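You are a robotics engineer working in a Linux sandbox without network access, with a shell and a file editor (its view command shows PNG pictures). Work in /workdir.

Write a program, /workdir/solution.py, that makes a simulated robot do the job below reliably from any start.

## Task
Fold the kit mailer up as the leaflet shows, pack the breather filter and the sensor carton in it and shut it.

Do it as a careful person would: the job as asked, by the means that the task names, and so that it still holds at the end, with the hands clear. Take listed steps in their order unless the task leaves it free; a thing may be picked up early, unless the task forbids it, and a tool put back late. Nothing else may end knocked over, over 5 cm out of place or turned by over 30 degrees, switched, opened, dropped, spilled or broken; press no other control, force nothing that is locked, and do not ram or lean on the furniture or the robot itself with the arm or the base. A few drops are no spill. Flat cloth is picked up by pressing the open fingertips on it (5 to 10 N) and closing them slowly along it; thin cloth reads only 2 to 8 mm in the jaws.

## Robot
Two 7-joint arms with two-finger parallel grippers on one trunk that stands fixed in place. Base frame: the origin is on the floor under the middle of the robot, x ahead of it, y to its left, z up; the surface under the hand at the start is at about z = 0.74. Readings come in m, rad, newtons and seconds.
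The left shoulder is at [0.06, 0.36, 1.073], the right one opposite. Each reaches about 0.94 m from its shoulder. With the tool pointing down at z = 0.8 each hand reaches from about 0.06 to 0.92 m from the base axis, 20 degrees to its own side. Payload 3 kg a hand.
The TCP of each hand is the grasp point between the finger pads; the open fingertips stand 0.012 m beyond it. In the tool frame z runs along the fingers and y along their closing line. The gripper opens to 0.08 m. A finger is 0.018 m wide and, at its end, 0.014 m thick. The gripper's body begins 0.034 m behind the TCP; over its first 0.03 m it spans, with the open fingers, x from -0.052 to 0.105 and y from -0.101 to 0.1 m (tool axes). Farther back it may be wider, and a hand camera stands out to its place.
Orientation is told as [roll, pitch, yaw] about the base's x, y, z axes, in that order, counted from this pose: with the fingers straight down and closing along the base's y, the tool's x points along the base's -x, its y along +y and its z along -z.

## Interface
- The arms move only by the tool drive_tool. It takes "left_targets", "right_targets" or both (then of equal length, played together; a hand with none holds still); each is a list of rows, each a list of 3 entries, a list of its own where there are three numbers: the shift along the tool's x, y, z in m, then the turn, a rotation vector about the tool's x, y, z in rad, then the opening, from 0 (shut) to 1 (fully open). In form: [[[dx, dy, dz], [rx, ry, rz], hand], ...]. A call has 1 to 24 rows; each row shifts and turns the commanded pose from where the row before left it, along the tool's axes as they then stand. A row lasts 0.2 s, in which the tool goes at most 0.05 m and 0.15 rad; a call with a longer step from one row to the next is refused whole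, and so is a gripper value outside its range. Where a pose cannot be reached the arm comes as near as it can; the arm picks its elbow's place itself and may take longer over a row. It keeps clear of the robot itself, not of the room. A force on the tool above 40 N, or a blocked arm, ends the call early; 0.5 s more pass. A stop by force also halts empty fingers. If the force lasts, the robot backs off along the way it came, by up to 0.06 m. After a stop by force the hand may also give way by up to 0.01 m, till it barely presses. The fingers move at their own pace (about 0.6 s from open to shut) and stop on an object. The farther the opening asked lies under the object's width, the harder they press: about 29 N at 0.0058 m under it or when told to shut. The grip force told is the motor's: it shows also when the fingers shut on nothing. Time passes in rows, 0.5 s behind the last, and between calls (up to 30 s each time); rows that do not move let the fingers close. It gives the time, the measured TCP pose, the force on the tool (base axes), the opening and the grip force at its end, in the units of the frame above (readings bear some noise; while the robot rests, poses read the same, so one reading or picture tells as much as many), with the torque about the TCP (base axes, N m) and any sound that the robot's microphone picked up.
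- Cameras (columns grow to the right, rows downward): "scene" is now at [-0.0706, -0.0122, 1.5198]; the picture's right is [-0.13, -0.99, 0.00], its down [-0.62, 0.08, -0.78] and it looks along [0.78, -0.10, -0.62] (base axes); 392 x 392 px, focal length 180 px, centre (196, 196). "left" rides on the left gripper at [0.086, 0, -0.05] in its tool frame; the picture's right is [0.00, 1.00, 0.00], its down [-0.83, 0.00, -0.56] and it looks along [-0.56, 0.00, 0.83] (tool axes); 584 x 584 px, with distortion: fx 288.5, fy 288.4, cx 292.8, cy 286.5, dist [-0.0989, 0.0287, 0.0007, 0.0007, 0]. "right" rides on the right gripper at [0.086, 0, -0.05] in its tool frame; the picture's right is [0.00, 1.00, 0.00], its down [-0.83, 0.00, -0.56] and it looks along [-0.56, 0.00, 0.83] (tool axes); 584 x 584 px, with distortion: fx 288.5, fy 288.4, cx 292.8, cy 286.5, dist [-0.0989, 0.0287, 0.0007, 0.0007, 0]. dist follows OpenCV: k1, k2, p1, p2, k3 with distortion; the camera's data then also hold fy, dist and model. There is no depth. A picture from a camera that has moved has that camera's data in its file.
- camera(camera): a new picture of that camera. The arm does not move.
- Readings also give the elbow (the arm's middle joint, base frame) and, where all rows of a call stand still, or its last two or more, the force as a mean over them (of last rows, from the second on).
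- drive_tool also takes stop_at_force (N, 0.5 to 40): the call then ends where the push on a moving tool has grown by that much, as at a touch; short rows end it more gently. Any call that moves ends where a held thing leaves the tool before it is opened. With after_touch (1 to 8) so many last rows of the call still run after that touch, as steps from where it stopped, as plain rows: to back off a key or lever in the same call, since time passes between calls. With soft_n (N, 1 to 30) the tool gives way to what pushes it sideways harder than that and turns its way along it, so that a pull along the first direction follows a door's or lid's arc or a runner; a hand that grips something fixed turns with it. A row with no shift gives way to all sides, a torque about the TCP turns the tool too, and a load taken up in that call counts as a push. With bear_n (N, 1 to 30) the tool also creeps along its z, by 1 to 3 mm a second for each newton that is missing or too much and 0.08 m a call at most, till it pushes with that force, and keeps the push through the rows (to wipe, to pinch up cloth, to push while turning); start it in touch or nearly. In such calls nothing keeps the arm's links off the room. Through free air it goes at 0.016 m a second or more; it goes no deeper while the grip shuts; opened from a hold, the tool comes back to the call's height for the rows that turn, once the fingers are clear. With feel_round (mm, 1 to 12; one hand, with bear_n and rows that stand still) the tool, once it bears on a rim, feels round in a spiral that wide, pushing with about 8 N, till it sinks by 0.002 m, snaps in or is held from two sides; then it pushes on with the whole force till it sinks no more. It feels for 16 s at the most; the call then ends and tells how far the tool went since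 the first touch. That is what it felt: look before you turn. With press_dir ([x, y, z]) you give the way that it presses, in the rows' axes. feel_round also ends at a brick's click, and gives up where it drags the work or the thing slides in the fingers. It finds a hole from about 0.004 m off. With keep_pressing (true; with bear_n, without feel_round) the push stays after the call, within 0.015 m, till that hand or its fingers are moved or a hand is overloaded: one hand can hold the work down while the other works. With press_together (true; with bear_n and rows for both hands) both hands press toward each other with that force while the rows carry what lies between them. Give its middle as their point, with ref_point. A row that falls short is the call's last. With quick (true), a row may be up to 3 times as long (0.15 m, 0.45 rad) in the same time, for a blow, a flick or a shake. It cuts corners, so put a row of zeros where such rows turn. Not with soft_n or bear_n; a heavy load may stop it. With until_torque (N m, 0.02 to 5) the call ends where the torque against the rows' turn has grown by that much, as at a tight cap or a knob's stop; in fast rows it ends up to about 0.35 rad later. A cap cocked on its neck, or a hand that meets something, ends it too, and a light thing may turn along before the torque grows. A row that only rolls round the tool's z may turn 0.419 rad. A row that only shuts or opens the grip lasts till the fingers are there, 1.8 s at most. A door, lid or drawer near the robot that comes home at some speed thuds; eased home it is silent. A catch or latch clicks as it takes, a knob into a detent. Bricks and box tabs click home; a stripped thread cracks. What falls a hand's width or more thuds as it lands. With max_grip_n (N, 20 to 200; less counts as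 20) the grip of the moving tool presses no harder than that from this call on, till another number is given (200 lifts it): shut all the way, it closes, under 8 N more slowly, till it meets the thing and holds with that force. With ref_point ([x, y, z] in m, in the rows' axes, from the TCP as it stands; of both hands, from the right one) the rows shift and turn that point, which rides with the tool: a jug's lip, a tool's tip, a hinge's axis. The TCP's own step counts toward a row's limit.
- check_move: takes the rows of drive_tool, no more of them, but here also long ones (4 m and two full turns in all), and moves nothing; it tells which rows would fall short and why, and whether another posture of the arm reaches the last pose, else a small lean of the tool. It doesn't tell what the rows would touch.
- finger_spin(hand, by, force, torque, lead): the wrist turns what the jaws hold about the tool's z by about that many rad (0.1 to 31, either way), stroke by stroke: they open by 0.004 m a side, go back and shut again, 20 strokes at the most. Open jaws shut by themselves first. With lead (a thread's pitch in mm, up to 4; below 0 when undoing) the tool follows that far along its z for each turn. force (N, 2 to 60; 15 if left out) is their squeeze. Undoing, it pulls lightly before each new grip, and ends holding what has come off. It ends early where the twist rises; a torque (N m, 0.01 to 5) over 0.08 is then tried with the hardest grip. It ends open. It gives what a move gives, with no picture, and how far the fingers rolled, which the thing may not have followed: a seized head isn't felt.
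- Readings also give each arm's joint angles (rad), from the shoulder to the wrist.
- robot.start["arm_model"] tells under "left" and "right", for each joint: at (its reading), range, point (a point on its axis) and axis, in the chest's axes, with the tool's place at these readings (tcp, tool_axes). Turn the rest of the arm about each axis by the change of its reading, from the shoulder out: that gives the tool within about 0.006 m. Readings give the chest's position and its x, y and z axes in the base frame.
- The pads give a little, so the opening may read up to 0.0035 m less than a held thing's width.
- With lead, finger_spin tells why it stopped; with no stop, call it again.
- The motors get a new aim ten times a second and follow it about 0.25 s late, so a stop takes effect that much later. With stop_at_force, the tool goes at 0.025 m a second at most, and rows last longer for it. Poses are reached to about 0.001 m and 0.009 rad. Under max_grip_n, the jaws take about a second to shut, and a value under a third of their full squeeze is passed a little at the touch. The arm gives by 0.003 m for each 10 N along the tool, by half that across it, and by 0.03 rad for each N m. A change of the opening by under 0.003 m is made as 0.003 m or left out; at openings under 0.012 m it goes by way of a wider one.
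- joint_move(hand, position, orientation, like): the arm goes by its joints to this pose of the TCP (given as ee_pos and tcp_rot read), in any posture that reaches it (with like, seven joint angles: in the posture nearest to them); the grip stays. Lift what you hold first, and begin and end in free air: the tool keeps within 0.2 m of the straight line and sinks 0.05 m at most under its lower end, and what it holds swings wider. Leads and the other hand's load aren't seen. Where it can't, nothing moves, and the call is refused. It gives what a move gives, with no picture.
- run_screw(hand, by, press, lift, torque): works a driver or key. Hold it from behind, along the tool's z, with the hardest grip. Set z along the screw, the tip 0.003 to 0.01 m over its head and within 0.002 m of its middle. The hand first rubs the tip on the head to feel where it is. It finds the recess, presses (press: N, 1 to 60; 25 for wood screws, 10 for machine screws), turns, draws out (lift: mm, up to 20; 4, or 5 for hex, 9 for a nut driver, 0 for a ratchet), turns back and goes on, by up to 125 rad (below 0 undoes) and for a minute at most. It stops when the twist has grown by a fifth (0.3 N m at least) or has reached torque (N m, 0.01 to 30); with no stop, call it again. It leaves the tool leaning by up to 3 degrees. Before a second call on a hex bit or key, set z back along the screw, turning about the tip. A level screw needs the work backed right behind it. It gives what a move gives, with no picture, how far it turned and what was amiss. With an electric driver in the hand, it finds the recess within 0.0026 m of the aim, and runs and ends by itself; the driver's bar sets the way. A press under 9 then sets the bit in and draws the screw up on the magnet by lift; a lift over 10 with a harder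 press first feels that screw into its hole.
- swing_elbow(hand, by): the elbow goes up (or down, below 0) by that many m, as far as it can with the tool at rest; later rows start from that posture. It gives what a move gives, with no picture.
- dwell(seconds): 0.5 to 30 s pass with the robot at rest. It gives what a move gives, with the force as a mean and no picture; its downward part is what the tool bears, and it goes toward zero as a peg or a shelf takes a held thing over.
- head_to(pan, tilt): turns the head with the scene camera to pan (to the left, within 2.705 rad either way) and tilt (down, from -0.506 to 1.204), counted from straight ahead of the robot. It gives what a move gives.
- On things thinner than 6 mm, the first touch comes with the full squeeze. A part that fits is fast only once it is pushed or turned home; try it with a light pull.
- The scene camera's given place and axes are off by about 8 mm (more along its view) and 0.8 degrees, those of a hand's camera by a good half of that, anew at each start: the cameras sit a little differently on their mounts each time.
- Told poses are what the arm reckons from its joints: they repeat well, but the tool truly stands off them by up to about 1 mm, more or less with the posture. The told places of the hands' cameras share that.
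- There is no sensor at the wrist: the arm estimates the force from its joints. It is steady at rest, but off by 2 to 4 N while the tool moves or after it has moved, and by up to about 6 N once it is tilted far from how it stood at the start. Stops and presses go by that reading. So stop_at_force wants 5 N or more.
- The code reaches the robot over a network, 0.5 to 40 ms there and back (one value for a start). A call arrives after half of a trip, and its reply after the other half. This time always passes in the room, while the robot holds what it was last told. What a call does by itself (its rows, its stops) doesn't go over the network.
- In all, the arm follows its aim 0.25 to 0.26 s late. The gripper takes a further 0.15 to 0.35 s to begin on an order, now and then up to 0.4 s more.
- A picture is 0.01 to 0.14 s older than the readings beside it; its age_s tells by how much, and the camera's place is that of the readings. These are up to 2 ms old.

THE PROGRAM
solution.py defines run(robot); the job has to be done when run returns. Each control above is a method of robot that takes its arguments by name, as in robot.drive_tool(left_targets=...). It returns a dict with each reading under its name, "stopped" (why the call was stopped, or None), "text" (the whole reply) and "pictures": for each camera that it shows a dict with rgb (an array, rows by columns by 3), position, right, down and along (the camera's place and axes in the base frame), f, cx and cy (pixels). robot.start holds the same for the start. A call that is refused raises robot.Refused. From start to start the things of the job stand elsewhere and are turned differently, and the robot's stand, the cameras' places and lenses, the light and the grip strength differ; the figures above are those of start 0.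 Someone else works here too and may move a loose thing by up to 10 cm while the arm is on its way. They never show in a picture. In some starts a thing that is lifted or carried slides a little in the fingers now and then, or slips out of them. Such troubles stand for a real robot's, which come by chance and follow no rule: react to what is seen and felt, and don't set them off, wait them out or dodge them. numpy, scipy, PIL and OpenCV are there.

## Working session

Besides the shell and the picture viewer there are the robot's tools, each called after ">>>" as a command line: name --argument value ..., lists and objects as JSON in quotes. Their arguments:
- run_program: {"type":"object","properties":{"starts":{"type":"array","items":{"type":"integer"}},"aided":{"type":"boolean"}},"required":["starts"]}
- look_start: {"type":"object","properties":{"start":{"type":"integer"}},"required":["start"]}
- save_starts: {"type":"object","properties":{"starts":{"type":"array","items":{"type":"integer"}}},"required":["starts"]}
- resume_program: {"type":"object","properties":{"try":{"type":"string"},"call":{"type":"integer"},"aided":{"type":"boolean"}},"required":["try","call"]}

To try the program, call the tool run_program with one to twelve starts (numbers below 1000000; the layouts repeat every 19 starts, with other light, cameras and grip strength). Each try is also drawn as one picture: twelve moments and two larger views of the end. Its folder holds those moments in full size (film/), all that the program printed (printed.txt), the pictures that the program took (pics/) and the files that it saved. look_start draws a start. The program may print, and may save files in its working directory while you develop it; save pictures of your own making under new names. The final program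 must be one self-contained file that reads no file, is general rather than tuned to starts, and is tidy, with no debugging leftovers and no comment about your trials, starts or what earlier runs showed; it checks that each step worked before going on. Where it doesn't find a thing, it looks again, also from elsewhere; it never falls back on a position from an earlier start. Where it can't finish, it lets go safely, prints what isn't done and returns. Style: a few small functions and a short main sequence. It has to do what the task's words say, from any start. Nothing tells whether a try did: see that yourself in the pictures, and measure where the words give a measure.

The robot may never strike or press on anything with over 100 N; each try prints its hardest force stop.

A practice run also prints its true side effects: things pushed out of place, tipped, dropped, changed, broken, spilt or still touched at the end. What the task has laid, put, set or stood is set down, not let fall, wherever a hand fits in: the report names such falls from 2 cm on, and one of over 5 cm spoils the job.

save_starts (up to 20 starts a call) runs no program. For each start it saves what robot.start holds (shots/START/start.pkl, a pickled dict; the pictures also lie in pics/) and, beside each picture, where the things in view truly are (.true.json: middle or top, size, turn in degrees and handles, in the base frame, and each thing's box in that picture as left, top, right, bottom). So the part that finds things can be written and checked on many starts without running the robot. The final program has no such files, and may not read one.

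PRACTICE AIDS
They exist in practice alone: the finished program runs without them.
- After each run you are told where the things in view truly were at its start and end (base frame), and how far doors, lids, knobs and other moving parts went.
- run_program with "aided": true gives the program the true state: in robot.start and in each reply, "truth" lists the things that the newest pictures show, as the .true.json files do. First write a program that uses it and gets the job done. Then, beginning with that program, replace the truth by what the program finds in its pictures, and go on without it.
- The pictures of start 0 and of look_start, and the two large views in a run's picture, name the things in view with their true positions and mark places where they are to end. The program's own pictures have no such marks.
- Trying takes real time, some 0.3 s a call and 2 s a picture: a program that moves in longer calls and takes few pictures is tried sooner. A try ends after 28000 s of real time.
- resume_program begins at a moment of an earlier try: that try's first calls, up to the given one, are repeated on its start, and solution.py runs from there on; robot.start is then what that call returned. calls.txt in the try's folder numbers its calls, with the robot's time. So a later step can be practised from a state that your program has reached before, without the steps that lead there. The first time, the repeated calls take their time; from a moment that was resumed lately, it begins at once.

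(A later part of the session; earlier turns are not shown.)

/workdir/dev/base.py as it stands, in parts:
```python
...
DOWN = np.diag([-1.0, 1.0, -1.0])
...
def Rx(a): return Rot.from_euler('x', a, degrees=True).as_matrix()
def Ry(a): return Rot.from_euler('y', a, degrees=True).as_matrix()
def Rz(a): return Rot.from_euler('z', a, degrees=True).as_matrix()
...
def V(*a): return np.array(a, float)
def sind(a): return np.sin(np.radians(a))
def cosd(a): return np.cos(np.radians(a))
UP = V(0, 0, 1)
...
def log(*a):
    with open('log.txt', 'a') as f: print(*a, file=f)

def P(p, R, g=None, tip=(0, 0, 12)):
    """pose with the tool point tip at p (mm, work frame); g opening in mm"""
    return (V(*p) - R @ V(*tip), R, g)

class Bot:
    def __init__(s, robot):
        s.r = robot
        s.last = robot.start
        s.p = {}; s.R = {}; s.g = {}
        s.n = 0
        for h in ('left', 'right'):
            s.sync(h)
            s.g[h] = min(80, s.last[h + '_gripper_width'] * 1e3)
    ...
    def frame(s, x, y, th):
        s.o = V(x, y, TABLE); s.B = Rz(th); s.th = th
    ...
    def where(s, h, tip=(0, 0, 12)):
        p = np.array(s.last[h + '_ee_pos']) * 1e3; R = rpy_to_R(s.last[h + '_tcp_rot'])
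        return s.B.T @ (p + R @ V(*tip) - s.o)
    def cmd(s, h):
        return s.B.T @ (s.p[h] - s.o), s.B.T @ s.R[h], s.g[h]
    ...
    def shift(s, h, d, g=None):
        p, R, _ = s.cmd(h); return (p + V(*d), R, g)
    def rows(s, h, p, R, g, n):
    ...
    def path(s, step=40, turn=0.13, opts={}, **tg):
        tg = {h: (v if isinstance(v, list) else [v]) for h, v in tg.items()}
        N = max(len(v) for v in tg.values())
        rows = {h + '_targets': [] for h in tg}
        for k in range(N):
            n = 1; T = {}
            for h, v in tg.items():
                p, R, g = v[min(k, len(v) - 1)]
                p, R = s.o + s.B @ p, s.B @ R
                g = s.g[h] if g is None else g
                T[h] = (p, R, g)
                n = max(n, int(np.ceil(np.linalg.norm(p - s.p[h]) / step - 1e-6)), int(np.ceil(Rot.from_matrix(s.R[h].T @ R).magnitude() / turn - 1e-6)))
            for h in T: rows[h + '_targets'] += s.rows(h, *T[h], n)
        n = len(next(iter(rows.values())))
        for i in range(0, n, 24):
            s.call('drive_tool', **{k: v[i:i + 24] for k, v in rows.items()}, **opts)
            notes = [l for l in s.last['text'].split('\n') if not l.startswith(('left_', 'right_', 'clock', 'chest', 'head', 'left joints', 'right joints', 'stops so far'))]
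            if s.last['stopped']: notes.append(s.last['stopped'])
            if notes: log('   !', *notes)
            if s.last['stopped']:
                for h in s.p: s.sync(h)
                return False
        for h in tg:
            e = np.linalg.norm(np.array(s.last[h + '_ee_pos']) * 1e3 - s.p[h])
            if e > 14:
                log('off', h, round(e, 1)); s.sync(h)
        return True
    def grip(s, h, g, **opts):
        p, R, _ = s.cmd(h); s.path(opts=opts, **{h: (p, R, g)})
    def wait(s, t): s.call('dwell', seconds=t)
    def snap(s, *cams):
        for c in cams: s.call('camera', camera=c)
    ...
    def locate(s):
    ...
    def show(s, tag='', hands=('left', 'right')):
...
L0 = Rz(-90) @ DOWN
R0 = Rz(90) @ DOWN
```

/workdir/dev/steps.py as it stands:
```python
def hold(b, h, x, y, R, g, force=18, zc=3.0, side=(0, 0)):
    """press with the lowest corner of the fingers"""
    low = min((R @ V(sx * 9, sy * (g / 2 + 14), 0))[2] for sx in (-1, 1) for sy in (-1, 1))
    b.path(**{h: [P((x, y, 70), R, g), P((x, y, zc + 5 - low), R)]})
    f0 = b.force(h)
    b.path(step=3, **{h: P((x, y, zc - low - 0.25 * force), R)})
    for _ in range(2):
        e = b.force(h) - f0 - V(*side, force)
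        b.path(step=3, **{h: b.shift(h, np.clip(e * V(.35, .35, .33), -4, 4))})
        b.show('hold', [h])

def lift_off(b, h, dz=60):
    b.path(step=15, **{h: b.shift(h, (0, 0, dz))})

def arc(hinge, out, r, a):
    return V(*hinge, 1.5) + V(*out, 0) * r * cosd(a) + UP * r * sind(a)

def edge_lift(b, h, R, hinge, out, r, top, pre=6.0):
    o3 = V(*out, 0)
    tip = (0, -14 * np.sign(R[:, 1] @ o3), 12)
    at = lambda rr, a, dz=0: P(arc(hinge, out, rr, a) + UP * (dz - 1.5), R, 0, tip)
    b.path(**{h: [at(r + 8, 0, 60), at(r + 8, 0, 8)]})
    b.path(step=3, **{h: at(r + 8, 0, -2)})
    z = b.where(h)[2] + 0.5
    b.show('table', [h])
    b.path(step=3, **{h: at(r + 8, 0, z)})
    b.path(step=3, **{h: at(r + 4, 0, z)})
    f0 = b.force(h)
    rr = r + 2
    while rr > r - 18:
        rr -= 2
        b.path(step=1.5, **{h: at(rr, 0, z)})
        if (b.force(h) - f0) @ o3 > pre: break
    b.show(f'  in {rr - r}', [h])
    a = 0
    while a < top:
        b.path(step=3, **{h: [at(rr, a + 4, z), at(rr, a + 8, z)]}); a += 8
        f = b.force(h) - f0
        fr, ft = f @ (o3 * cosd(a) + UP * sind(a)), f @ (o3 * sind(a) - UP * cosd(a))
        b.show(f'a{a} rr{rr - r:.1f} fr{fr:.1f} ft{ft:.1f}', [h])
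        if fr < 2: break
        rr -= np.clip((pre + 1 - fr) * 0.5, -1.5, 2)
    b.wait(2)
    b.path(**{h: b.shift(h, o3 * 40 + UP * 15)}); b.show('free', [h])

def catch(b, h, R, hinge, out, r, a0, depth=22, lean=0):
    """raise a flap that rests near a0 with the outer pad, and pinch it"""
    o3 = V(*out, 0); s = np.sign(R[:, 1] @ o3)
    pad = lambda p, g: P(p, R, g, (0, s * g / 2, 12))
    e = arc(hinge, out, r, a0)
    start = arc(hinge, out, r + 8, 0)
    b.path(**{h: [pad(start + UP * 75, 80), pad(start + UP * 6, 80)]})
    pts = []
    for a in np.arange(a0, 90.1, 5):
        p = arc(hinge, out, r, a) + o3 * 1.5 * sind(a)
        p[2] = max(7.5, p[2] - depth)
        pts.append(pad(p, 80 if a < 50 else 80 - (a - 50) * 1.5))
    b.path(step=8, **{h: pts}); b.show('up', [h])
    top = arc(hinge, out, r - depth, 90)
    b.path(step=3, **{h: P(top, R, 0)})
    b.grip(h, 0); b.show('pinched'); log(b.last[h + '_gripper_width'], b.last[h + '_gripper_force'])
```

```bash
cd /workdir; ls runs/020_start0/film; python3 -c "
from PIL import Image
import glob
fs=sorted(glob.glob('runs/020_start0/film/*'))
print([Image.open(f).size for f in fs if f.endswith('png')])"
```

```text
00_0s.png
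01_0s.png
02_6s.png
03_8s.png
04_13s.png
05_19s.png
06_19s.png
07_24s.png
08_30s.png
09_35s.png
10_35s.png
11_35s.png
[(640, 400), (640, 400), (640, 400), (640, 400), (640, 400), (640, 400), (640, 400), (640, 400), (640, 400), (640, 400), (640, 400), (640, 400)]
```

View /workdir/runs/020_start0/film.png

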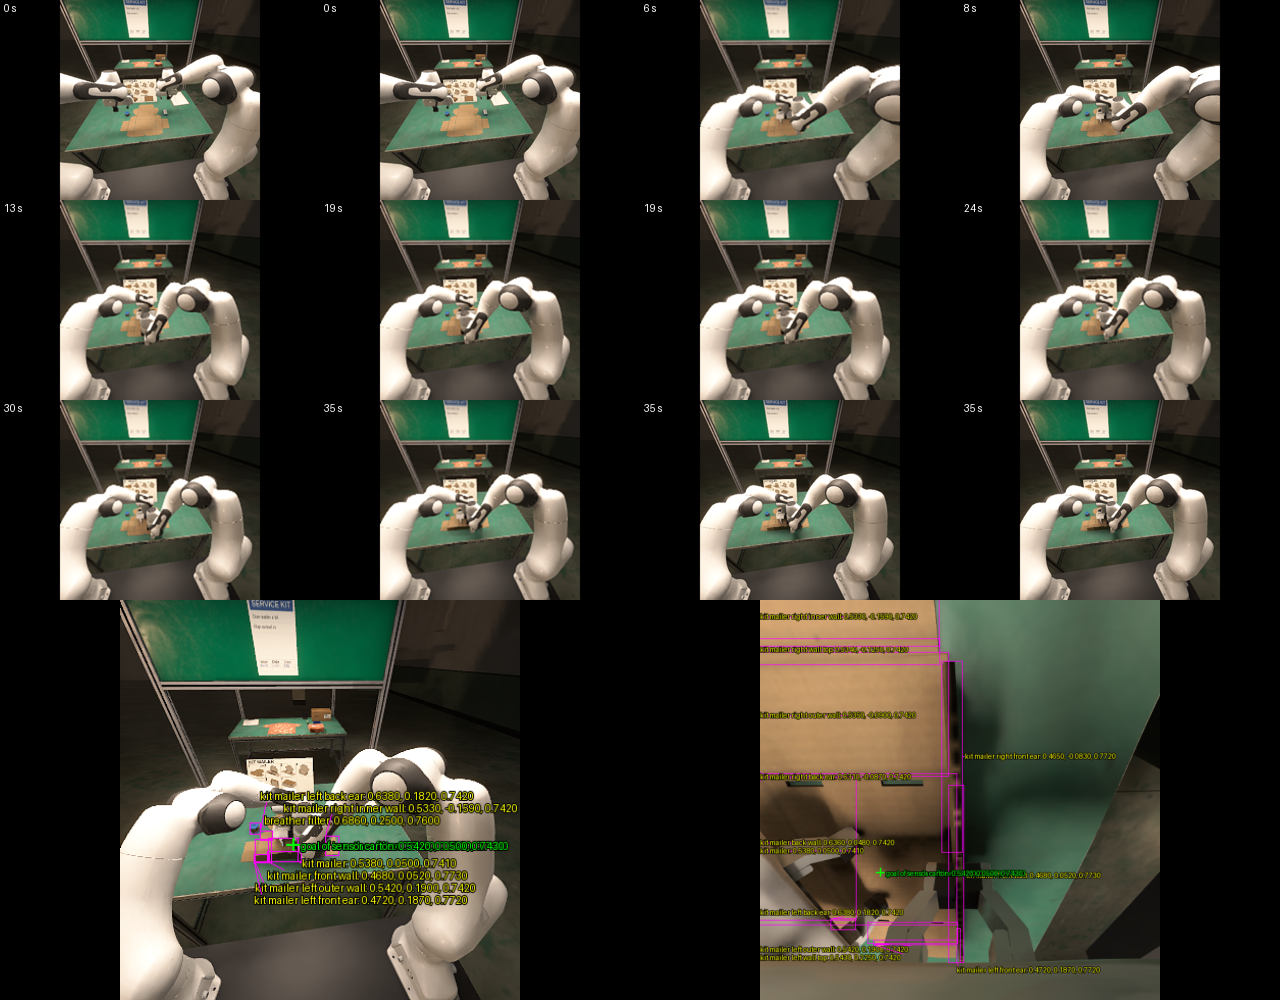

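```bash
cd /workdir; cat > dev/e6.py <<'E'
def run(robot):
    b = Bot(robot); b.frame(500, 0, 0)
    b.path(left=P((0, 200, 150), DOWN, 0), right=P((0, -150, 250), R0, 80))
    R = Rx(56) @ R0
    cam = V(0, -90, 230)
    b.path(right=(cam - R @ V(86, 0, -50), R, 80))
    for Rl, g in ((DOWN, 0), (L0, 0), (L0, 80)):
        b.path(left=P((0, 200, 150), Rl, g)); b.wait(1); b.snap('right')
        log(b.last['left_ee_pos'], b.last['left_tcp_rot'])
    cam = V(0, 70, 170)
    b.path(right=(cam - R @ V(86, 0, -50), R, 80), left=P((0, 200, 150), L0, 50)); b.wait(1); b.snap('right')
    log(b.last['left_ee_pos'], b.last['left_tcp_rot'])
    b.path(left=P((0, 200, 150), Rz(-180) @ DOWN, 0), right=b.shift('right', (0, -40, 0))); b.wait(1); b.snap('right')
    log(b.last['left_ee_pos'], b.last['left_tcp_rot'])
E
cat dev/base.py dev/steps.py dev/e6.py > solution.py
```

```text
(no output)
```

>>> run_program --starts '[0]' --aided true

```text
start 0: the program ran to its end; ended at 22 s after 17 calls; force stops 1, the hardest at 46 N; side effects: none; picture: runs/021_start0/film.png
truly, at the start (base frame, m): kit mailer middle [0.53, 0.05, 0.741], turned -93.0 degrees; breather filter middle [0.686, 0.25, 0.76], turned 163.0 degrees; kit mailer inside top [0.534, 0.05, 0.743], turned -93.0 degrees; sensor carton middle [0.662, -0.178, 0.754], turned 0.0 degrees; kit mailer right back ear middle [0.62, -0.089, 0.741], turned to 0.0 degrees (shut 90.0, open 0.0); kit mailer right inner wall middle [0.519, -0.159, 0.741], turned to 0.0 degrees (shut 90.0, open 0.0); kit mailer right wall top middle [0.521, -0.124, 0.741], turned to 0.0 degrees (shut 90.0, open 0.0); kit mailer right lid wing middle [0.72, -0.08, 0.741], turned to 0.0 degrees (shut 90.0, open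 0.0); kit mailer right outer wall middle [0.523, -0.09, 0.741], turned to 0.0 degrees (shut 90.0, open 0.0); kit mailer left front ear middle [0.44, 0.19, 0.741], turned to -0.0 degrees (shut 90.0, open 0.0); kit mailer left outer wall middle [0.537, 0.19, 0.741], turned to 0.0 degrees (shut 90.0, open 0.0); kit mailer left wall top middle [0.538, 0.225, 0.741], turned to 0.0 degrees (shut 90.0, open 0.0); kit mailer left inner wall middle [0.54, 0.259, 0.741], turned to 0.0 degrees (shut 90.0, open 0.0); kit mailer back wall middle [0.628, 0.045, 0.741], turned to -0.0 degrees (shut 90.0, open 0.0); kit mailer right front ear middle [0.426, -0.08, 0.741], turned to -0.0 degrees (shut 90.0, open 0.0); kit mailer lid middle [0.724, 0.041, 0.741], turned to -0.0 degrees (shut 90.0, open 0.0)
truly, at the end (base frame, m): kit mailer middle [0.53, 0.05, 0.741], turned -93.0 degrees; breather filter middle [0.686, 0.25, 0.76], turned 163.0 degrees; kit mailer inside top [0.534, 0.05, 0.743], turned -93.0 degrees; sensor carton middle [0.662, -0.178, 0.754], turned 0.0 degrees; kit mailer left wall top middle [0.538, 0.225, 0.741], turned to 0.0 degrees (shut 90.0, open 0.0); kit mailer left outer wall middle [0.537, 0.19, 0.741], turned to 0.0 degrees (shut 90.0, open 0.0); kit mailer left inner wall middle [0.54, 0.259, 0.741], turned to 0.0 degrees (shut 90.0, open 0.0); kit mailer left front ear middle [0.44, 0.19, 0.741], turned to -0.0 degrees (shut 90.0, open 0.0); kit mailer left back ear middle [0.633, 0.18, 0.741], turned to 0.0 degrees (shut 90.0, open 0.0); kit mailer front wall middle [0.432, 0.055, 0.741], turned to 0.0 degrees (shut 90.0, open 0.0); kit mailer back wall middle [0.628, 0.045, 0.741], turned to -0.0 degrees (shut 90.0, open 0.0); kit mailer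 left lid wing middle [0.731, 0.161, 0.741], turned to 0.0 degrees (shut 90.0, open 0.0); kit mailer right front ear middle [0.426, -0.08, 0.741], turned to -0.0 degrees (shut 90.0, open 0.0); kit mailer right outer wall middle [0.523, -0.09, 0.741], turned to 0.0 degrees (shut 90.0, open 0.0); kit mailer lid middle [0.724, 0.041, 0.741], turned to -0.0 degrees (shut 90.0, open 0.0); kit mailer right back ear middle [0.62, -0.089, 0.741], turned to 0.0 degrees (shut 90.0, open 0.0)
truly, parts that move: kit mailer right back ear turns from 90 (shut) to 0 (open) degrees: 0 at the start, 0 to 0 on the way, 0 at the end; kit mailer right inner wall turns from 90 (shut) to 0 (open) degrees: 0 at the start, 0 to 0 on the way, 0 at the end; kit mailer right wall top turns from 90 (shut) to 0 (open) degrees: 0 at the start, 0 to 0 on the way, 0 at the end; kit mailer right lid wing turns from 90 (shut) to 0 (open) degrees: 0 at the start, 0 to 0 on the way, 0 at the end; kit mailer right outer wall turns from 90 (shut) to 0 (open) degrees: 0 at the start, 0 to 0 on the way, 0 at the end; kit mailer left front ear turns from 90 (shut) to 0 (open) degrees: -0 at the start, -0 to -0 on the way, -0 at the end; kit mailer left outer wall turns from 90 (shut) to 0 (open) degrees: 0 at the start, 0 to 0 on the way, 0 at the end; kit mailer left wall top turns from 90 (shut) to 0 (open) degrees: 0 at the start, 0 to 0 on the way, 0 at the end
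```

```bash
cd /workdir; D=$(ls -d runs/* | tail -1); cat $D/log.txt | cut -c1-300; cat > /tmp/rect.py <<'E'
import json,numpy as np,cv2,glob,sys
def proj(c,P):
    Q=P-np.array(c['position']); x=Q@c['right'];y=Q@c['down'];z=Q@c['along']
    x=x/z;y=y/z
    k1,k2,p1,p2,k3=c['dist'];r=x*x+y*y;s=1+k1*r+k2*r*r
    x,y=x*s+2*p1*x*y+p2*(r+2*x*x),y*s+p1*(r+2*y*y)+2*p2*x*y
    return c['f']*x+c['cx'],c.get('fy',c['f'])*y+c['cy']
fs=sorted(glob.glob(sys.argv[1]+'/pics/*right.png'))[1:]
out=[]
for k,f in enumerate(fs):
    c=json.load(open(f[:-3]+'json')); im=cv2.imread(f)
    s=1.6 if k<3 else 4
    top,half=(260,150) if k<3 else (95,90)
    Z,X=np.meshgrid(np.arange(top,top-448/s,-1/s),np.arange(half,-half,-1/s),indexing='ij')
    P=np.stack([0.5+X/1e3,0*X+0.2,0.89+Z/1e3],-1)
    u,v=proj(c,P)
    o=cv2.remap(im,u.astype('f4'),v.astype('f4'),cv2.INTER_CUBIC)
    o=(255*(o/255.)**0.6).astype('u1')
    d=20 if k<3 else 10
    for z in range(0,top,d):
        y=int((top-z)*s); cv2.line(o,(0,y),(12,y),(0,255,255)); cv2.putText(o,str(z),(14,y+4),0,0.35,(0,255,255))
        for x in range(-140,141,d): cv2.circle(o,(int((half-x)*s),y),1,(0,0,255),-1)
    for x in range(-140,141,d): cv2.putText(o,str(x),(int((half-x)*s)-10,440),0,0.3,(0,255,255))
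    out.append(o)
a=np.hstack(out[:3]);b=np.hstack(out[3:])
cv2.imwrite('/tmp/a.png',np.vstack([a[:,:1440],b[:,:1440]]))
E
python3 /tmp/rect.py $D
```

```text
[0.5005, 0.2003, 0.9023] [0.0, 0.002, 0.0]
[0.5008, 0.2002, 0.9024] [-0.002, 0.003, -1.567]
[0.5008, 0.2002, 0.9024] [-0.002, 0.003, -1.567]
[0.5008, 0.2002, 0.9024] [-0.002, 0.003, -1.567]
   ! stopped in row 10 (left hand): the force on the tool passed its limit at 46 N (the readings are from after the stop) (hand on the other arm); the commanded pose is now the measured one stopped in row 10 (left hand): the force on the tool passed its limit at 46 N (the readings are from after the
[0.5115, 0.2099, 0.9025] [-0.009, -0.056, -2.47]
```

View /tmp/a.png

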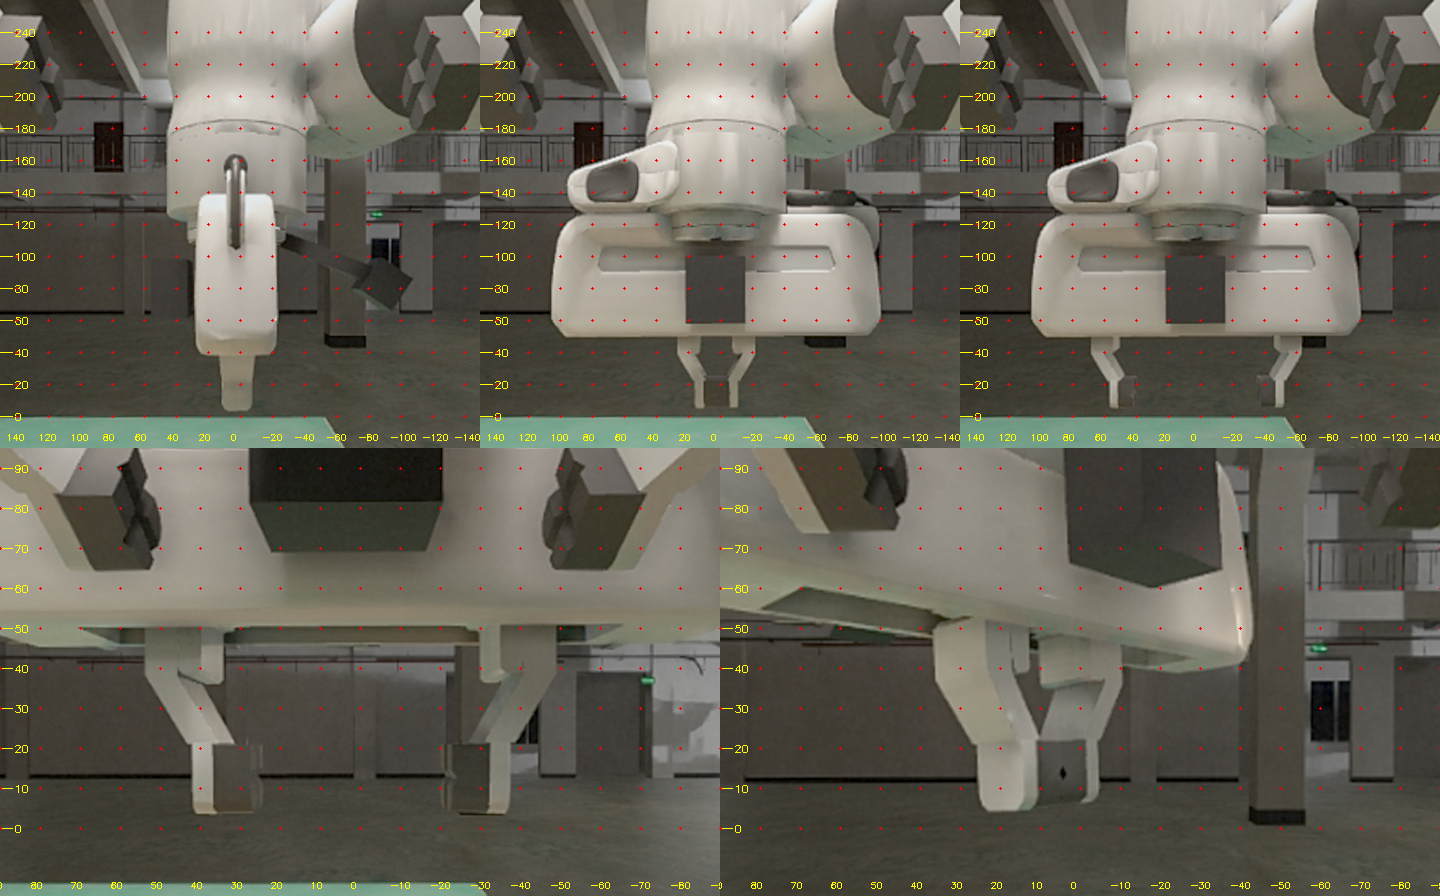

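```bash
cd /workdir; python3 - <<'E'
s=open('dev/base.py').read()
s=s.replace("class Bot:",'''def hand_boxes(g):
    B = [((0, 0, 34 - 68 - 39), (22, 102, 39)), ((0, 0, -135), (42, 42, 35)), ((90, 0, -68), (17, 13, 17)), ((50, 0, -88), (28, 6, 12))]
    for sy in (-1, 1): B += [((0, sy * (g / 2 + 7), 3), (9, 7, 9)), ((0, sy * (g / 2 + 16), -20), (10, 10, 14))]
    return [(V(*c), V(*e)) for c, e in B]
GRID = np.array(np.meshgrid(*[np.linspace(-1, 1, 9)] * 3)).reshape(3, -1).T
GRID = GRID[np.abs(GRID).max(1) > .99]
def hand_gap(a, b):
    best = (1e9, None)
    for (p, R, g), (q, S, k) in ((a, b), (b, a)):
        for i, (c, e) in enumerate(hand_boxes(g)):
            pts = ((GRID * e + c) @ R.T + p - q) @ S
            for j, (c2, e2) in enumerate(hand_boxes(k)):
                d = np.abs(pts - c2) - e2
                d = (np.linalg.norm(np.maximum(d, 0), axis=1) + np.minimum(d.max(1), 0)).min()
                if d < best[0]: best = (round(d), (i, j))
    return best

class Bot:''')
s=s.replace("""            for h in T: rows[h + '_targets'] += s.rows(h, *T[h], n)
""","""            for h in T: rows[h + '_targets'] += s.rows(h, *T[h], n)
            if k == N - 1 or k % 3 == 0:
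                gap = hand_gap(*[(s.p[h], s.R[h], s.g[h]) for h in ('left', 'right')])
                if gap[0] < 8: log('   hands', gap, k)
""")
open('dev/base.py','w').write(s)
s=open('dev/steps.py').read()
s=s.replace("        b.show('hold', [h])\n","    b.show('hold', [h])\n")
s=s.replace("    b.show('table', [h])\n","")
s=s.replace("""    b.show(f'  in {rr - r}', [h])
""","""    b.show(f'  in {rr - r}', [h])
    slip = (b.where(h, tip) - arc(hinge, out, r, 0)) @ o3
""")
s=s.replace("        b.show(f'a{a} rr","        if a % 16 == 8 or fr < 2: b.show(f'a{a} rr")
s=s.replace("b.show('free', [h])","b.show('free', [h])\n    return V(*hinge) + V(*out) * slip")
s=s[:s.index('def catch')]+'''def catch(b, h, R, hinge, out, r, a0=10, depth=20):
    """raise a flap that rests above a0 with the outer pad, and pinch it"""
    o3 = V(*out, 0); s = np.sign(R[:, 1] @ o3)
    pad = lambda p, g: P(p, R, g, (0, s * g / 2, 12))
    start = arc(hinge, out, r + 8, 0)
    b.path(**{h: [pad(start + UP * 70, 50), pad(start + UP * 8, 50)]})
    b.path(step=4, **{h: pad(start + UP * 1, 50)})
    pts = []
    for a in np.arange(a0, 90.1, 5):
        k = max(0, a - 55) / 35
        p = arc(hinge, out, r - 0.5, a) + o3 * 1.5 * sind(a) - UP * (9 + k * (depth - 9))
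        pts.append(pad(p, 50 - 40 * k))
    for i in range(0, len(pts), 6):
        b.path(step=8, **{h: pts[i:i + 6]}); b.show('up', [h])
    b.path(step=3, **{h: P(arc(hinge, out, r - depth, 90), R, 0)})
    b.grip(h, 0); b.show('pinched'); log(b.last[h + '_gripper_width'], b.last[h + '_gripper_force'])

def chain(beta, psi, phi, y):
    d = lambda a: V(cosd(a), 0, sind(a))
    return P(V(66.4, y, 1.5) + 63 * d(beta) + 129.6 * d(psi) + 36.5 * d(phi), Ry(90 - phi) @ L0, 0)
'''
open('dev/steps.py','w').write(s)
E
cat > dev/e5.py <<'E'
def run(robot):
    b = Bot(robot); b.snap('scene'); b.locate()
    RH = Ry(38) @ DOWN
    b.path(right=P((15, -50, 150), RH, 80), left=P((-150, 120, 150), L0, 0))
    hold(b, 'right', 15, -5, RH, 80, 28, side=(3, 0)); b.snap('scene')
    hinge = edge_lift(b, 'left', L0, (-66.4, 45), (-1, 0), 63, 56, 12)
    catch(b, 'left', L0, hinge + V(0, 10), (-1, 0), 63)
    lift_off(b, 'right', 30); b.path(right=P((200, -250, 200), RH, 80))
    b.snap('scene'); b.locate()
    grip = b.cmd('left')
    b.path(left=b.shift('left', (0, 0, 4)))
    b.frame(450, 30, 12)
    b.path(step=20, turn=0.06, left=(grip[0] + V(0, 0, 4), grip[1], 0))
    b.path(left=grip); b.snap('scene'); b.show('carried')
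    hold(b, 'right', 110, -20, RH, 80, 25); b.snap('scene')
    b.grip('left', 30)
    pad = lambda a, g=30: P(arc((-66.4, 55), (-1, 0), 48, a) + 1.5 * V(-sind(a), 0, -cosd(a)), L0, g, (0, -g / 2, 12))
    for a0 in (90, 125):
        b.path(step=6, left=[pad(a) for a in range(a0, a0 + 36, 5)]); b.show('over')
    b.wait(5)
    b.path(step=10, left=[pad(a) for a in range(160, 70, -10)]); lift_off(b, 'left', 80); b.show('free')
    lift_off(b, 'right', 30); b.snap('scene'); b.locate()
    b.path(left=P((100, 280, 200), L0, 0), right=P((170, -20, 120), Ry(-25) @ DOWN, 80))
    hold(b, 'right', 170, 0, Ry(-25) @ DOWN, 80, 28, side=(-3, 0)); b.snap('scene')
    b.path(left=P((330, 200, 100), L0, 0))
    hinge = edge_lift(b, 'left', L0, (259, 30), (1, 0), 56.5, 56, 12)
    catch(b, 'left', L0, hinge, (1, 0), 56.5)
    b.snap('scene')
E
cat dev/base.py dev/steps.py dev/e5.py > solution.py
```

```text
(no output)
```

>>> run_program --starts '[0]' --aided true

```text
start 0: the program ran to its end; ended at 141 s after 108 calls; force stops 2, the hardest at 50 N; side effects: sk box lid is still touched; picture: runs/022_start0/film.png
truly, at the start (base frame, m): kit mailer middle [0.53, 0.05, 0.741], turned -93.0 degrees; breather filter middle [0.686, 0.25, 0.76], turned 163.0 degrees; kit mailer inside top [0.534, 0.05, 0.743], turned -93.0 degrees; sensor carton middle [0.662, -0.178, 0.754], turned 0.0 degrees; kit mailer right back ear middle [0.62, -0.089, 0.741], turned to 0.0 degrees (shut 90.0, open 0.0); kit mailer right inner wall middle [0.519, -0.159, 0.741], turned to 0.0 degrees (shut 90.0, open 0.0); kit mailer right wall top middle [0.521, -0.124, 0.741], turned to 0.0 degrees (shut 90.0, open 0.0); kit mailer right lid wing middle [0.72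, -0.08, 0.741], turned to 0.0 degrees (shut 90.0, open 0.0); kit mailer right outer wall middle [0.523, -0.09, 0.741], turned to 0.0 degrees (shut 90.0, open 0.0); kit mailer left front ear middle [0.44, 0.19, 0.741], turned to -0.0 degrees (shut 90.0, open 0.0); kit mailer left outer wall middle [0.537, 0.19, 0.741], turned to 0.0 degrees (shut 90.0, open 0.0); kit mailer left wall top middle [0.538, 0.225, 0.741], turned to 0.0 degrees (shut 90.0, open 0.0); kit mailer left inner wall middle [0.54, 0.259, 0.741], turned to 0.0 degrees (shut 90.0, open 0.0); kit mailer back wall middle [0.628, 0.045, 0.741], turned to -0.0 degrees (shut 90.0, open 0.0); kit mailer right front ear middle [0.426, -0.08, 0.741], turned to -0.0 degrees (shut 90.0, open 0.0); kit mailer lid middle [0.724, 0.041, 0.741], turned to -0.0 degrees (shut 90.0, open 0.0)
truly, at the end (base frame, m): kit mailer middle [0.548, 0.047, 0.742], turned -94.0 degrees; breather filter middle [0.686, 0.25, 0.76], turned 163.0 degrees; kit mailer inside top [0.552, 0.047, 0.743], turned -94.0 degrees; sensor carton middle [0.662, -0.178, 0.754], turned 0.0 degrees; kit mailer lid middle [0.742, 0.034, 0.741], turned to 0.0 degrees (shut 90.0, open 0.0); kit mailer back wall middle [0.646, 0.04, 0.742], turned to -0.0 degrees (shut 90.0, open 0.0); kit mailer tuck flap middle [0.835, 0.027, 0.742], turned to 0.0 degrees (shut 90.0, open 0.0); kit mailer left lid wing middle [0.752, 0.154, 0.742], turned to 0.1 degrees (shut 90.0, open 0.0); kit mailer right lid wing middle [0.735, -0.087, 0.742], turned to 0.2 degrees (shut 90.0, open 0.0); kit mailer left back ear middle [0.654, 0.175, 0.742], turned to 0.2 degrees (shut 90.0, open 0.0); kit mailer right back ear middle [0.635, -0.094, 0.742], turned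 to 0.1 degrees (shut 90.0, open 0.0); leaflet middle [0.992, 0.096, 0.873], turned -92.0 degrees; kit mailer left outer wall middle [0.558, 0.187, 0.742], turned to 0.0 degrees (shut 90.0, open 0.0); kit mailer right outer wall middle [0.538, -0.092, 0.742], turned to 0.0 degrees (shut 90.0, open 0.0); kit mailer left wall top middle [0.56, 0.222, 0.742], turned to -0.0 degrees (shut 90.0, open 0.0); kit mailer right wall top middle [0.536, -0.127, 0.742], turned to -0.0 degrees (shut 90.0, open 0.0)
truly, parts that move: kit mailer right back ear turns from 90 (shut) to 0 (open) degrees: 0 at the start, 0 to 0.1 on the way, 0.1 at the end; kit mailer right inner wall turns from 90 (shut) to 0 (open) degrees: 0 at the start, 0 to 0 on the way, -0 at the end; kit mailer right wall top turns from 90 (shut) to 0 (open) degrees: 0 at the start, 0 to 0 on the way, -0 at the end; kit mailer right lid wing turns from 90 (shut) to 0 (open) degrees: 0 at the start, 0 to 0.2 on the way, 0.2 at the end; kit mailer right outer wall turns from 90 (shut) to 0 (open) degrees: 0 at the start, 0 to 0 on the way, 0 at the end; kit mailer left front ear turns from 90 (shut) to 0 (open) degrees: -0 at the start, -0 to -0 on the way, 0 at the end; kit mailer left outer wall turns from 90 (shut) to 0 (open) degrees: 0 at the start, 0 to 0 on the way, 0 at the end; kit mailer left wall top turns from 90 (shut) to 0 (open) degrees: 0 at the start, 0 to 0 on the way, -0 at the end
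```

```bash
cd /workdir; cat $(ls -d runs/* | tail -1)/log.txt | cut -c1-250
```

```text
located [529.7  50.1] -2.9
6/8s hold  | [0. 1. 1.] -0 t0 | r [16.4 -4.   8.2] F[ 2.  0. 25.]
   ! stopped in row 4 (left hand): the force on the tool passed its limit at 40 N (the readings are from after the stop); the commanded pose is now the measured one stopped in row 4 (left hand): the force on the tool passed its limit at 40 N (the rea
21/22s   in -18  | [17. -1.  1.] -1 t0 | l [-125.2   45.2    1.2] F[-1. -1. -0.]
22/23s a8 rr-18.0 fr-0.3 ft0.6  | [17. -1.  1.] -1 t0 | l [-124.5   44.9    6.9] F[ 0.  0. -1.]
24/26s free  | [18. -1.  1.] -1 t0 | l [-164.4   44.7   22.5] F[ 1.  0. -1.]
27/31s up  | [19. -1.  1.] -1 t0 | l [-74.3  54.8  28.1] F[-0. -1. -1.]
   hands (7, (0, 0)) 3
   hands (6, (1, 0)) 5
28/33s up  | [19. -1.  1.] -1 t0 | l [-56.3  54.2  45.4] F[ 0.  1. -0.]
   hands (4, (1, 0)) 0
   hands (-4, (1, 0)) 3
   hands (-5, (0, 0)) 4
29/35s up  | [19. -1.  1.] -1 t0 | l [-44.8  55.   43.6] F[-0. -0.  0.]
   hands (-3, (1, 0)) 0
   hands (-3, (1, 0)) 0
31/37s pinched  | [19. -1.  1.] -1 t0 | l [-48.3  54.7  43.7] F[ 1. -0.  0.] | r [16.4 -4.   8.5] F[ 1. -0.  2.]
0.0 21.2
   hands (-18, (0, 0)) 0
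   ! right hand out of reach, approached as far as the arm can: row 8 (row 8: the arm is stretched; short by 0.01 m and 0.0 rad)
off right 48.5
located [548.8  47.8] -4.1
38/43s carried  | [101.  -3.   1.] -16 t0 | l [-68.6  55.3  43.9] F[ 0. -0.  0.] | r [ 194.1 -250.4  176.5] F[ 0. -0.  1.]
42/49s hold  | [101.  -3.   1.] -16 t0 | r [110.5 -18.8   8.3] F[-2. -2. 25.]
45/52s over  | [101.  -3.   1.] -16 t0 | l [-26.   54.7  41.7] F[-1.  0.  0.] | r [110.5 -18.8   8.3] F[-2. -2. 26.]
46/54s over  | [101.  -3.   1.] -16 t0 | l [-7.1 55.1 19.4] F[ 0. -1.  0.] | r [110.5 -18.8   8.3] F[-2. -2. 26.]
49/64s free  | [101.  -3.   1.] -16 t0 | l [-61.7  54.8 128.1] F[ 1. -1. -1.] | r [110.6 -18.7   8.3] F[-2. -2. 26.]
located [548.  47.] -4.3
off right 14.6
56/72s hold  | [1. 0. 2.] 0 t0 | r [169.9   1.4   6.6] F[-6. -2. 23.]
   ! left hand out of reach, approached as far as the arm can: row 6 (row 6: the arm is stretched; short by 0.003 m and 0.0 rad)
off left 40.8
   ! left hand out of reach, approached as far as the arm can: row 1 (row 1: the arm is stretched; short by 0.036 m and 0.0 rad)
off left 211.6
   ! left hand out of reach, approached as far as the arm can: row 4 (row 4: the arm is stretched; short by 0.004 m and 0.0 rad)
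   ! left hand out of reach, approached as far as the arm can: row 4 (row 4: the arm is stretched; short by 0.004 m and 0.0 rad)
   ! left hand out of reach, approached as far as the arm can: row 4 (row 4: the arm is stretched; short by 0.004 m and 0.0 rad)
off left 189.6
   ! left hand out of reach, approached as far as the arm can: row 2 (row 2: the arm is stretched; short by 0.004 m and 0.0 rad)
   ! left hand out of reach, approached as far as the arm can: row 3 (row 3: the arm is stretched; short by 0.004 m and 0.0 rad)
   ! left hand out of reach, approached as far as the arm can: row 3 (row 3: the arm is stretched; short by 0.004 m and 0.0 rad)
off left 148.4
   ! left hand out of reach, approached as far as the arm can: row 3 (row 3: the arm is stretched; short by 0.004 m and 0.0 rad)
   ! left hand out of reach, approached as far as the arm can: row 3 (row 3: the arm is stretched; short by 0.004 m and 0.0 rad)
off left 133.0
   ! left hand out of reach, approached as far as the arm can: row 1 (row 1: the arm is stretched; short by 0.003 m and 0.0 rad)
   ! left hand out of reach, approached as far as the arm can: row 5 (row 5: the arm is stretched; short by 0.003 m and 0.0 rad)
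   ! left hand out of reach, approached as far as the arm can: row 4 (row 4: the arm is stretched; short by 0.003 m and 0.0 rad)
   ! left hand out of reach, approached as far as the arm can: row 5 (row 5: the arm is stretched; short by 0.003 m and 0.0 rad)
off left 118.6
   ! left hand out of reach, approached as far as the arm can: row 4 (row 4: the arm is stretched; short by 0.003 m and 0.0 rad)
   ! left hand out of reach, approached as far as the arm can: row 4 (row 4: the arm is stretched; short by 0.003 m and 0.0 rad)
   ! left hand out of reach, approached as far as the arm can: row 5 (row 5: the arm is stretched; short by 0.003 m and 0.0 rad)
   ! left hand out of reach, approached as far as the arm can: row 4 (row 4: the arm is stretched; short by 0.003 m and 0.0 rad)
off left 103.0
   ! left hand out of reach, approached as far as the arm can: row 4 (row 4: the arm is stretched; short by 0.003 m and 0.0 rad)
   ! left hand out of reach, approached as far as the arm can: row 5 (row 5: the arm is stretched; short by 0.003 m and 0.0 rad)
   ! left hand out of reach, approached as far as the arm can: row 3 (row 3: the arm is stretched; short by 0.003 m and 0.0 rad)
off left 92.9
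   ! left hand out of reach, approached as far as the arm can: row 6 (row 6: the arm is stretched; short by 0.003 m and 0.0 rad)
   ! left hand out of reach, approached as far as the arm can: row 4 (row 4: the arm is stretched; short by 0.004 m and 0.0 rad)
   ! left hand out of reach, approached as far as the arm can: row 6 (row 6: the arm is stretched; short by 0.003 m and 0.0 rad)
off left 81.8
   ! left hand out of reach, approached as far as the arm can: row 3 (row 3: the arm is stretched; short by 0.003 m and 0.0 rad)
   ! left hand out of reach, approached as far as the arm can: row 3 (row 3: the arm is stretched; short by 0.003 m and 0.0 rad)
   ! left hand out of reach, approached as far as the arm can: row 6 (row 6: the arm is stretched; short by 0.003 m and 0.0 rad)
off left 74.8
   ! left hand out of reach, approached as far as the arm can: row 3 (row 3: the arm is stretched; short by 0.003 m and 0.0 rad)
   ! left hand out of reach, approached as far as the arm can: row 4 (row 4: the arm is stretched; short by 0.004 m and 0.0 rad)
off left 68.4
   ! left hand out of reach, approached as far as the arm can: row 1 (row 1: the arm is stretched; short by 0.004 m and 0.0 rad)
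   ! left hand out of reach, approached as far as the arm can: row 6 (row 6: the arm is stretched; short by 0.003 m and 0.0 rad)
off left 64.4
   ! left hand out of reach, approached as far as the arm can: row 5 (row 5: the arm is stretched; short by 0.004 m and 0.0 rad)
   ! left hand out of reach, approached as far as the arm can: row 5 (row 5: the arm is stretched; short by 0.004 m and 0.0 rad)
off left 60.3
   ! left hand out of reach, approached as far as the arm can: row 5 (row 5: the arm is stretched; short by 0.004 m and 0.0 rad)
   ! left hand out of reach, approached as far as the arm can: row 3 (row 3: the arm is stretched; short by 0.003 m and 0.0 rad)
off left 55.7
   ! left hand out of reach, approached as far as the arm can: row 4 (row 4: the arm is stretched; short by 0.004 m and 0.0 rad)
   ! left hand out of reach, approached as far as the arm can: row 9 (row 9: the arm is stretched; short by 0.004 m and 0.0 rad)
off left 52.3
97/125s   in -18.0  | [1. 0. 2.] 0 t0 | l [273.9  65.9  98.8] F[1. 0. 0.]
   ! left hand out of reach, approached as far as the arm can: row 2 (row 2: the arm is stretched; short by 0.005 m and 0.0 rad)
off left 50.5
98/126s a8 rr-18.0 fr1.1 ft-0.2  | [1. 0. 2.] 0 t0 | l [274.6  64.3  98.6] F[ 1. -1. -0.]
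   ! left hand out of reach, approached as far as the arm can: row 1 (row 1: the arm is stretched; short by 0.021 m and 0.0 rad)
off left 42.3
100/129s free  | [1. 0. 2.] 0 t0 | l [274.5  65.2 100. ] F[ 0. -1. -0.]
   hands (-15, (1, 0)) 0
   hands (-19, (0, 0)) 1
   ! left hand out of reach, approached as far as the arm can: row 3 (row 3: the arm would meet the other arm; short by 0.03 m and 0.0 rad) the left forearm leant on something, up to 5 N stopped in row 3 (right hand): the force on the tool passed its
   hands (-22, (0, 0)) 0
   ! left hand out of reach, approached as far as the arm can: row 4 (row 4: the arm would meet the other arm; short by 0.003 m and 0.0 rad) stopped in row 4 (left hand): the arm was blocked (arm near the other arm); the commanded pose is now the mea
   hands (-22, (0, 0)) 0
   hands (-22, (0, 1)) 3
   hands (-27, (0, 1)) 5
   ! left hand out of reach, approached as far as the arm can: row 1 (row 1: the arm would meet the other arm; short by 0.007 m and 0.0 rad)
off left 51.5
103/134s up  | [0. 0. 2.] 0 t0 | l [249.2  37.9  69.5] F[ 1. -1. -1.]
   hands (-28, (0, 1)) 0
   hands (-33, (0, 1)) 3
   hands (-31, (0, 1)) 5
   ! left hand out of reach, approached as far as the arm can: row 1 (row 1: the arm would meet the other arm; short by 0.005 m and 0.0 rad)
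off left 48.5
104/135s up  | [0. 0. 2.] 0 t0 | l [247.6  38.   68.4] F[ 2.  0. -1.]
   hands (-31, (0, 1)) 0
   hands (-32, (0, 1)) 3
   hands (-31, (0, 1)) 4
   ! left hand out of reach, approached as far as the arm can: row 1 (row 1: the arm would meet the other arm; short by 0.006 m and 0.0 rad)
off left 56.4
105/136s up  | [0. 0. 2.] 0 t0 | l [247.   37.5  67.5] F[ 2.  0. -1.]
   hands (-31, (0, 1)) 0
off left 53.2
   hands (-12, (1, 0)) 0
107/141s pinched  | [0. 0. 2.] 0 t0 | l [246.8  37.9  67.6] F[ 2.  0. -0.] | r [170.2   1.7   7.6] F[-3. -2.  0.]
0.0 21.0
```

```bash
cd /workdir; python3 - <<'E'
s=open('dev/base.py').read()
i=s.index("            notes = ["); j=s.index("    def grip")
s=s[:i]+'''            notes = [l for l in s.last['text'].split('\\n') if not l.startswith(('left_', 'right_', 'clock', 'chest', 'head', 'left joints', 'right joints', 'stops so far'))]
            if notes: log('   !', *[n[:200] for n in notes])
            if s.last['stopped']:
                s.show('STOP'); s.snap('scene', 'left', 'right'); raise Stop
        for h in tg:
            e = np.linalg.norm(np.array(s.last[h + '_ee_pos']) * 1e3 - s.p[h])
            if e > 18:
                s.show(f'OFF {h} {e:.0f}'); s.snap('scene', 'left', 'right'); raise Stop
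        return True
'''+s[j:]
s=s.replace("class Bot:","class Stop(Exception): pass\nclass Bot:")
s+='''
def run(robot):
    try: main(Bot(robot))
    except Stop: pass
def park(b, *hands):
    o, th = b.o.copy(), b.th
    b.frame(0, 0, 0)
    b.path(**{h: P((430, 330, 200), L0) if h == 'left' else P((430, -330, 200), R0) for h in hands})
    b.frame(o[0], o[1], th)
'''
open('dev/base.py','w').write(s)
s=open('dev/steps.py').read()
s=s.replace("b.path(step=3, **{h: P((x, y, zc - low - 0.25 * force), R)})","b.path(step=1.2, **{h: P((x, y, zc - low - 0.3 * force), R)})")
s=s.replace("""    b.path(**{h: [at(r + 8, 0, 60), at(r + 8, 0, 8)]})
    b.path(step=3, **{h: at(r + 8, 0, -2)})
    z = b.where(h)[2] + 0.5""","""    b.path(**{h: [at(r + 8, 0, 60), at(r + 8, 0, 15), at(r + 8, 0, 4)]})
    b.path(step=0.7, **{h: at(r + 8, 0, -2)})
    z = b.where(h)[2] + 1.0""")
s=s.replace("        if fr < 2: break\n","        if fr < 2: break\n")
s=s.replace("""; log(b.last[h + '_gripper_width'], b.last[h + '_gripper_force'])""","""; log(b.last[h + '_gripper_width'], b.last[h + '_gripper_force'])
    if b.last[h + '_gripper_width'] < 0.001: raise Stop""")
s=s.replace("b.path(step=4, **{h: pad(start + UP * 1, 50)})","b.path(step=3, **{h: pad(start + UP * 2, 50)})")
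open('dev/steps.py','w').write(s)
s=open('dev/e5.py').read()
s=s.replace("def run(robot):\n    b = Bot(robot); ","def main(b):\n    ")
s=s.replace("b.path(right=P((200, -250, 200), RH, 80))","b.path(right=P((80, -180, 120), RH, 80)); park(b, 'right')")
open('dev/e5.py','w').write(s)
E
cat > mk <<'E'
#!/bin/bash
cd /workdir; cat dev/base.py dev/steps.py dev/$1.py > solution.py; python3 -c "import ast;ast.parse(open('solution.py').read())"
E
cat > lg <<'E'
#!/bin/bash
cd /workdir; D=$(ls -d runs/* | tail -1); echo $D; cat $D/log.txt | cut -c1-${1:-220}; grep -A12 Traceback $D/printed.txt
E
chmod +x mk lg; ./mk e5
```

```text
(no output)
```

>>> run_program --starts '[0]' --aided true

```text
start 0: the program ran to its end; ended at 122 s after 87 calls; force stops 0; side effects: sk box lid is still touched; sk box flap is still touched; picture: runs/023_start0/film.png
truly, at the start (base frame, m): kit mailer middle [0.53, 0.05, 0.741], turned -93.0 degrees; breather filter middle [0.686, 0.25, 0.76], turned 163.0 degrees; kit mailer inside top [0.534, 0.05, 0.743], turned -93.0 degrees; sensor carton middle [0.662, -0.178, 0.754], turned 0.0 degrees; kit mailer right back ear middle [0.62, -0.089, 0.741], turned to 0.0 degrees (shut 90.0, open 0.0); kit mailer right inner wall middle [0.519, -0.159, 0.741], turned to 0.0 degrees (shut 90.0, open 0.0); kit mailer right wall top middle [0.521, -0.124, 0.741], turned to 0.0 degrees (shut 90.0, open 0.0); kit mailer right lid wing middle [0.72, -0.08, 0.741], turned to 0.0 degrees (shut 90.0, open 0.0); kit mailer right outer wall middle [0.523, -0.09, 0.741], turned to 0.0 degrees (shut 90.0, open 0.0); kit mailer left front ear middle [0.44, 0.19, 0.741], turned to -0.0 degrees (shut 90.0, open 0.0); kit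 mailer left outer wall middle [0.537, 0.19, 0.741], turned to 0.0 degrees (shut 90.0, open 0.0); kit mailer left wall top middle [0.538, 0.225, 0.741], turned to 0.0 degrees (shut 90.0, open 0.0); kit mailer left inner wall middle [0.54, 0.259, 0.741], turned to 0.0 degrees (shut 90.0, open 0.0); kit mailer back wall middle [0.628, 0.045, 0.741], turned to -0.0 degrees (shut 90.0, open 0.0); kit mailer right front ear middle [0.426, -0.08, 0.741], turned to -0.0 degrees (shut 90.0, open 0.0); kit mailer lid middle [0.724, 0.041, 0.741], turned to -0.0 degrees (shut 90.0, open 0.0)
truly, at the end (base frame, m): kit mailer middle [0.45, 0.028, 0.742], turned -78.0 degrees; breather filter middle [0.686, 0.25, 0.76], turned 163.0 degrees; kit mailer inside top [0.454, 0.029, 0.743], turned -78.0 degrees; sensor carton middle [0.662, -0.178, 0.754], turned 0.0 degrees; kit mailer lid middle [0.64, 0.07, 0.741], turned to 0.0 degrees (shut 90.0, open 0.0); kit mailer tuck flap middle [0.704, 0.084, 0.77], turned to 89.3 degrees (shut 90.0, open 0.0); kit mailer back wall middle [0.546, 0.049, 0.741], turned to -0.0 degrees (shut 90.0, open 0.0); kit mailer left lid wing middle [0.616, 0.188, 0.742], turned to 0.1 degrees (shut 90.0, open 0.0); kit mailer right lid wing middle [0.668, -0.048, 0.742], turned to 0.1 degrees (shut 90.0, open 0.0); kit mailer right back ear middle [0.574, -0.083, 0.742], turned to 0.0 degrees (shut 90.0, open 0.0); kit mailer left back ear middle [0.516, 0.18, 0.742], turned to 0.1 degrees (shut 90.0, open 0.0); kit mailer right outer wall middle [0.481, -0.109, 0.742], turned to 0.1 degrees (shut 90.0, open 0.0); kit mailer left outer wall middle [0.42, 0.165, 0.742], turned to 0.1 degrees (shut 90.0, open 0.0); kit mailer front wall middle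 [0.385, 0.013, 0.773], turned to 88.2 degrees (shut 90.0, open 0.0); kit mailer right wall top middle [0.488, -0.143, 0.742], turned to -0.1 degrees (shut 90.0, open 0.0); kit mailer left wall top middle [0.413, 0.199, 0.742], turned to -0.1 degrees (shut 90.0, open 0.0)
truly, parts that move: kit mailer right back ear turns from 90 (shut) to 0 (open) degrees: 0 at the start, 0 to 0 on the way, 0 at the end; kit mailer right inner wall turns from 90 (shut) to 0 (open) degrees: 0 at the start, 0 to 0 on the way, -0 at the end; kit mailer right wall top turns from 90 (shut) to 0 (open) degrees: 0 at the start, -0.1 to 0 on the way, -0.1 at the end; kit mailer right lid wing turns from 90 (shut) to 0 (open) degrees: 0 at the start, 0 to 0.1 on the way, 0.1 at the end; kit mailer right outer wall turns from 90 (shut) to 0 (open) degrees: 0 at the start, 0 to 0.2 on the way, 0.1 at the end; kit mailer left front ear turns from 90 (shut) to 0 (open) degrees: -0 at the start, -45.4 to -0 on the way, -19.5 at the end; kit mailer left outer wall turns from 90 (shut) to 0 (open) degrees: 0 at the start, 0 to 0.1 on the way, 0.1 at the end; kit mailer left wall top turns from 90 (shut) to 0 (open) degrees: 0 at the start, -0.1 to 0 on the way, -0.1 at the end
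```

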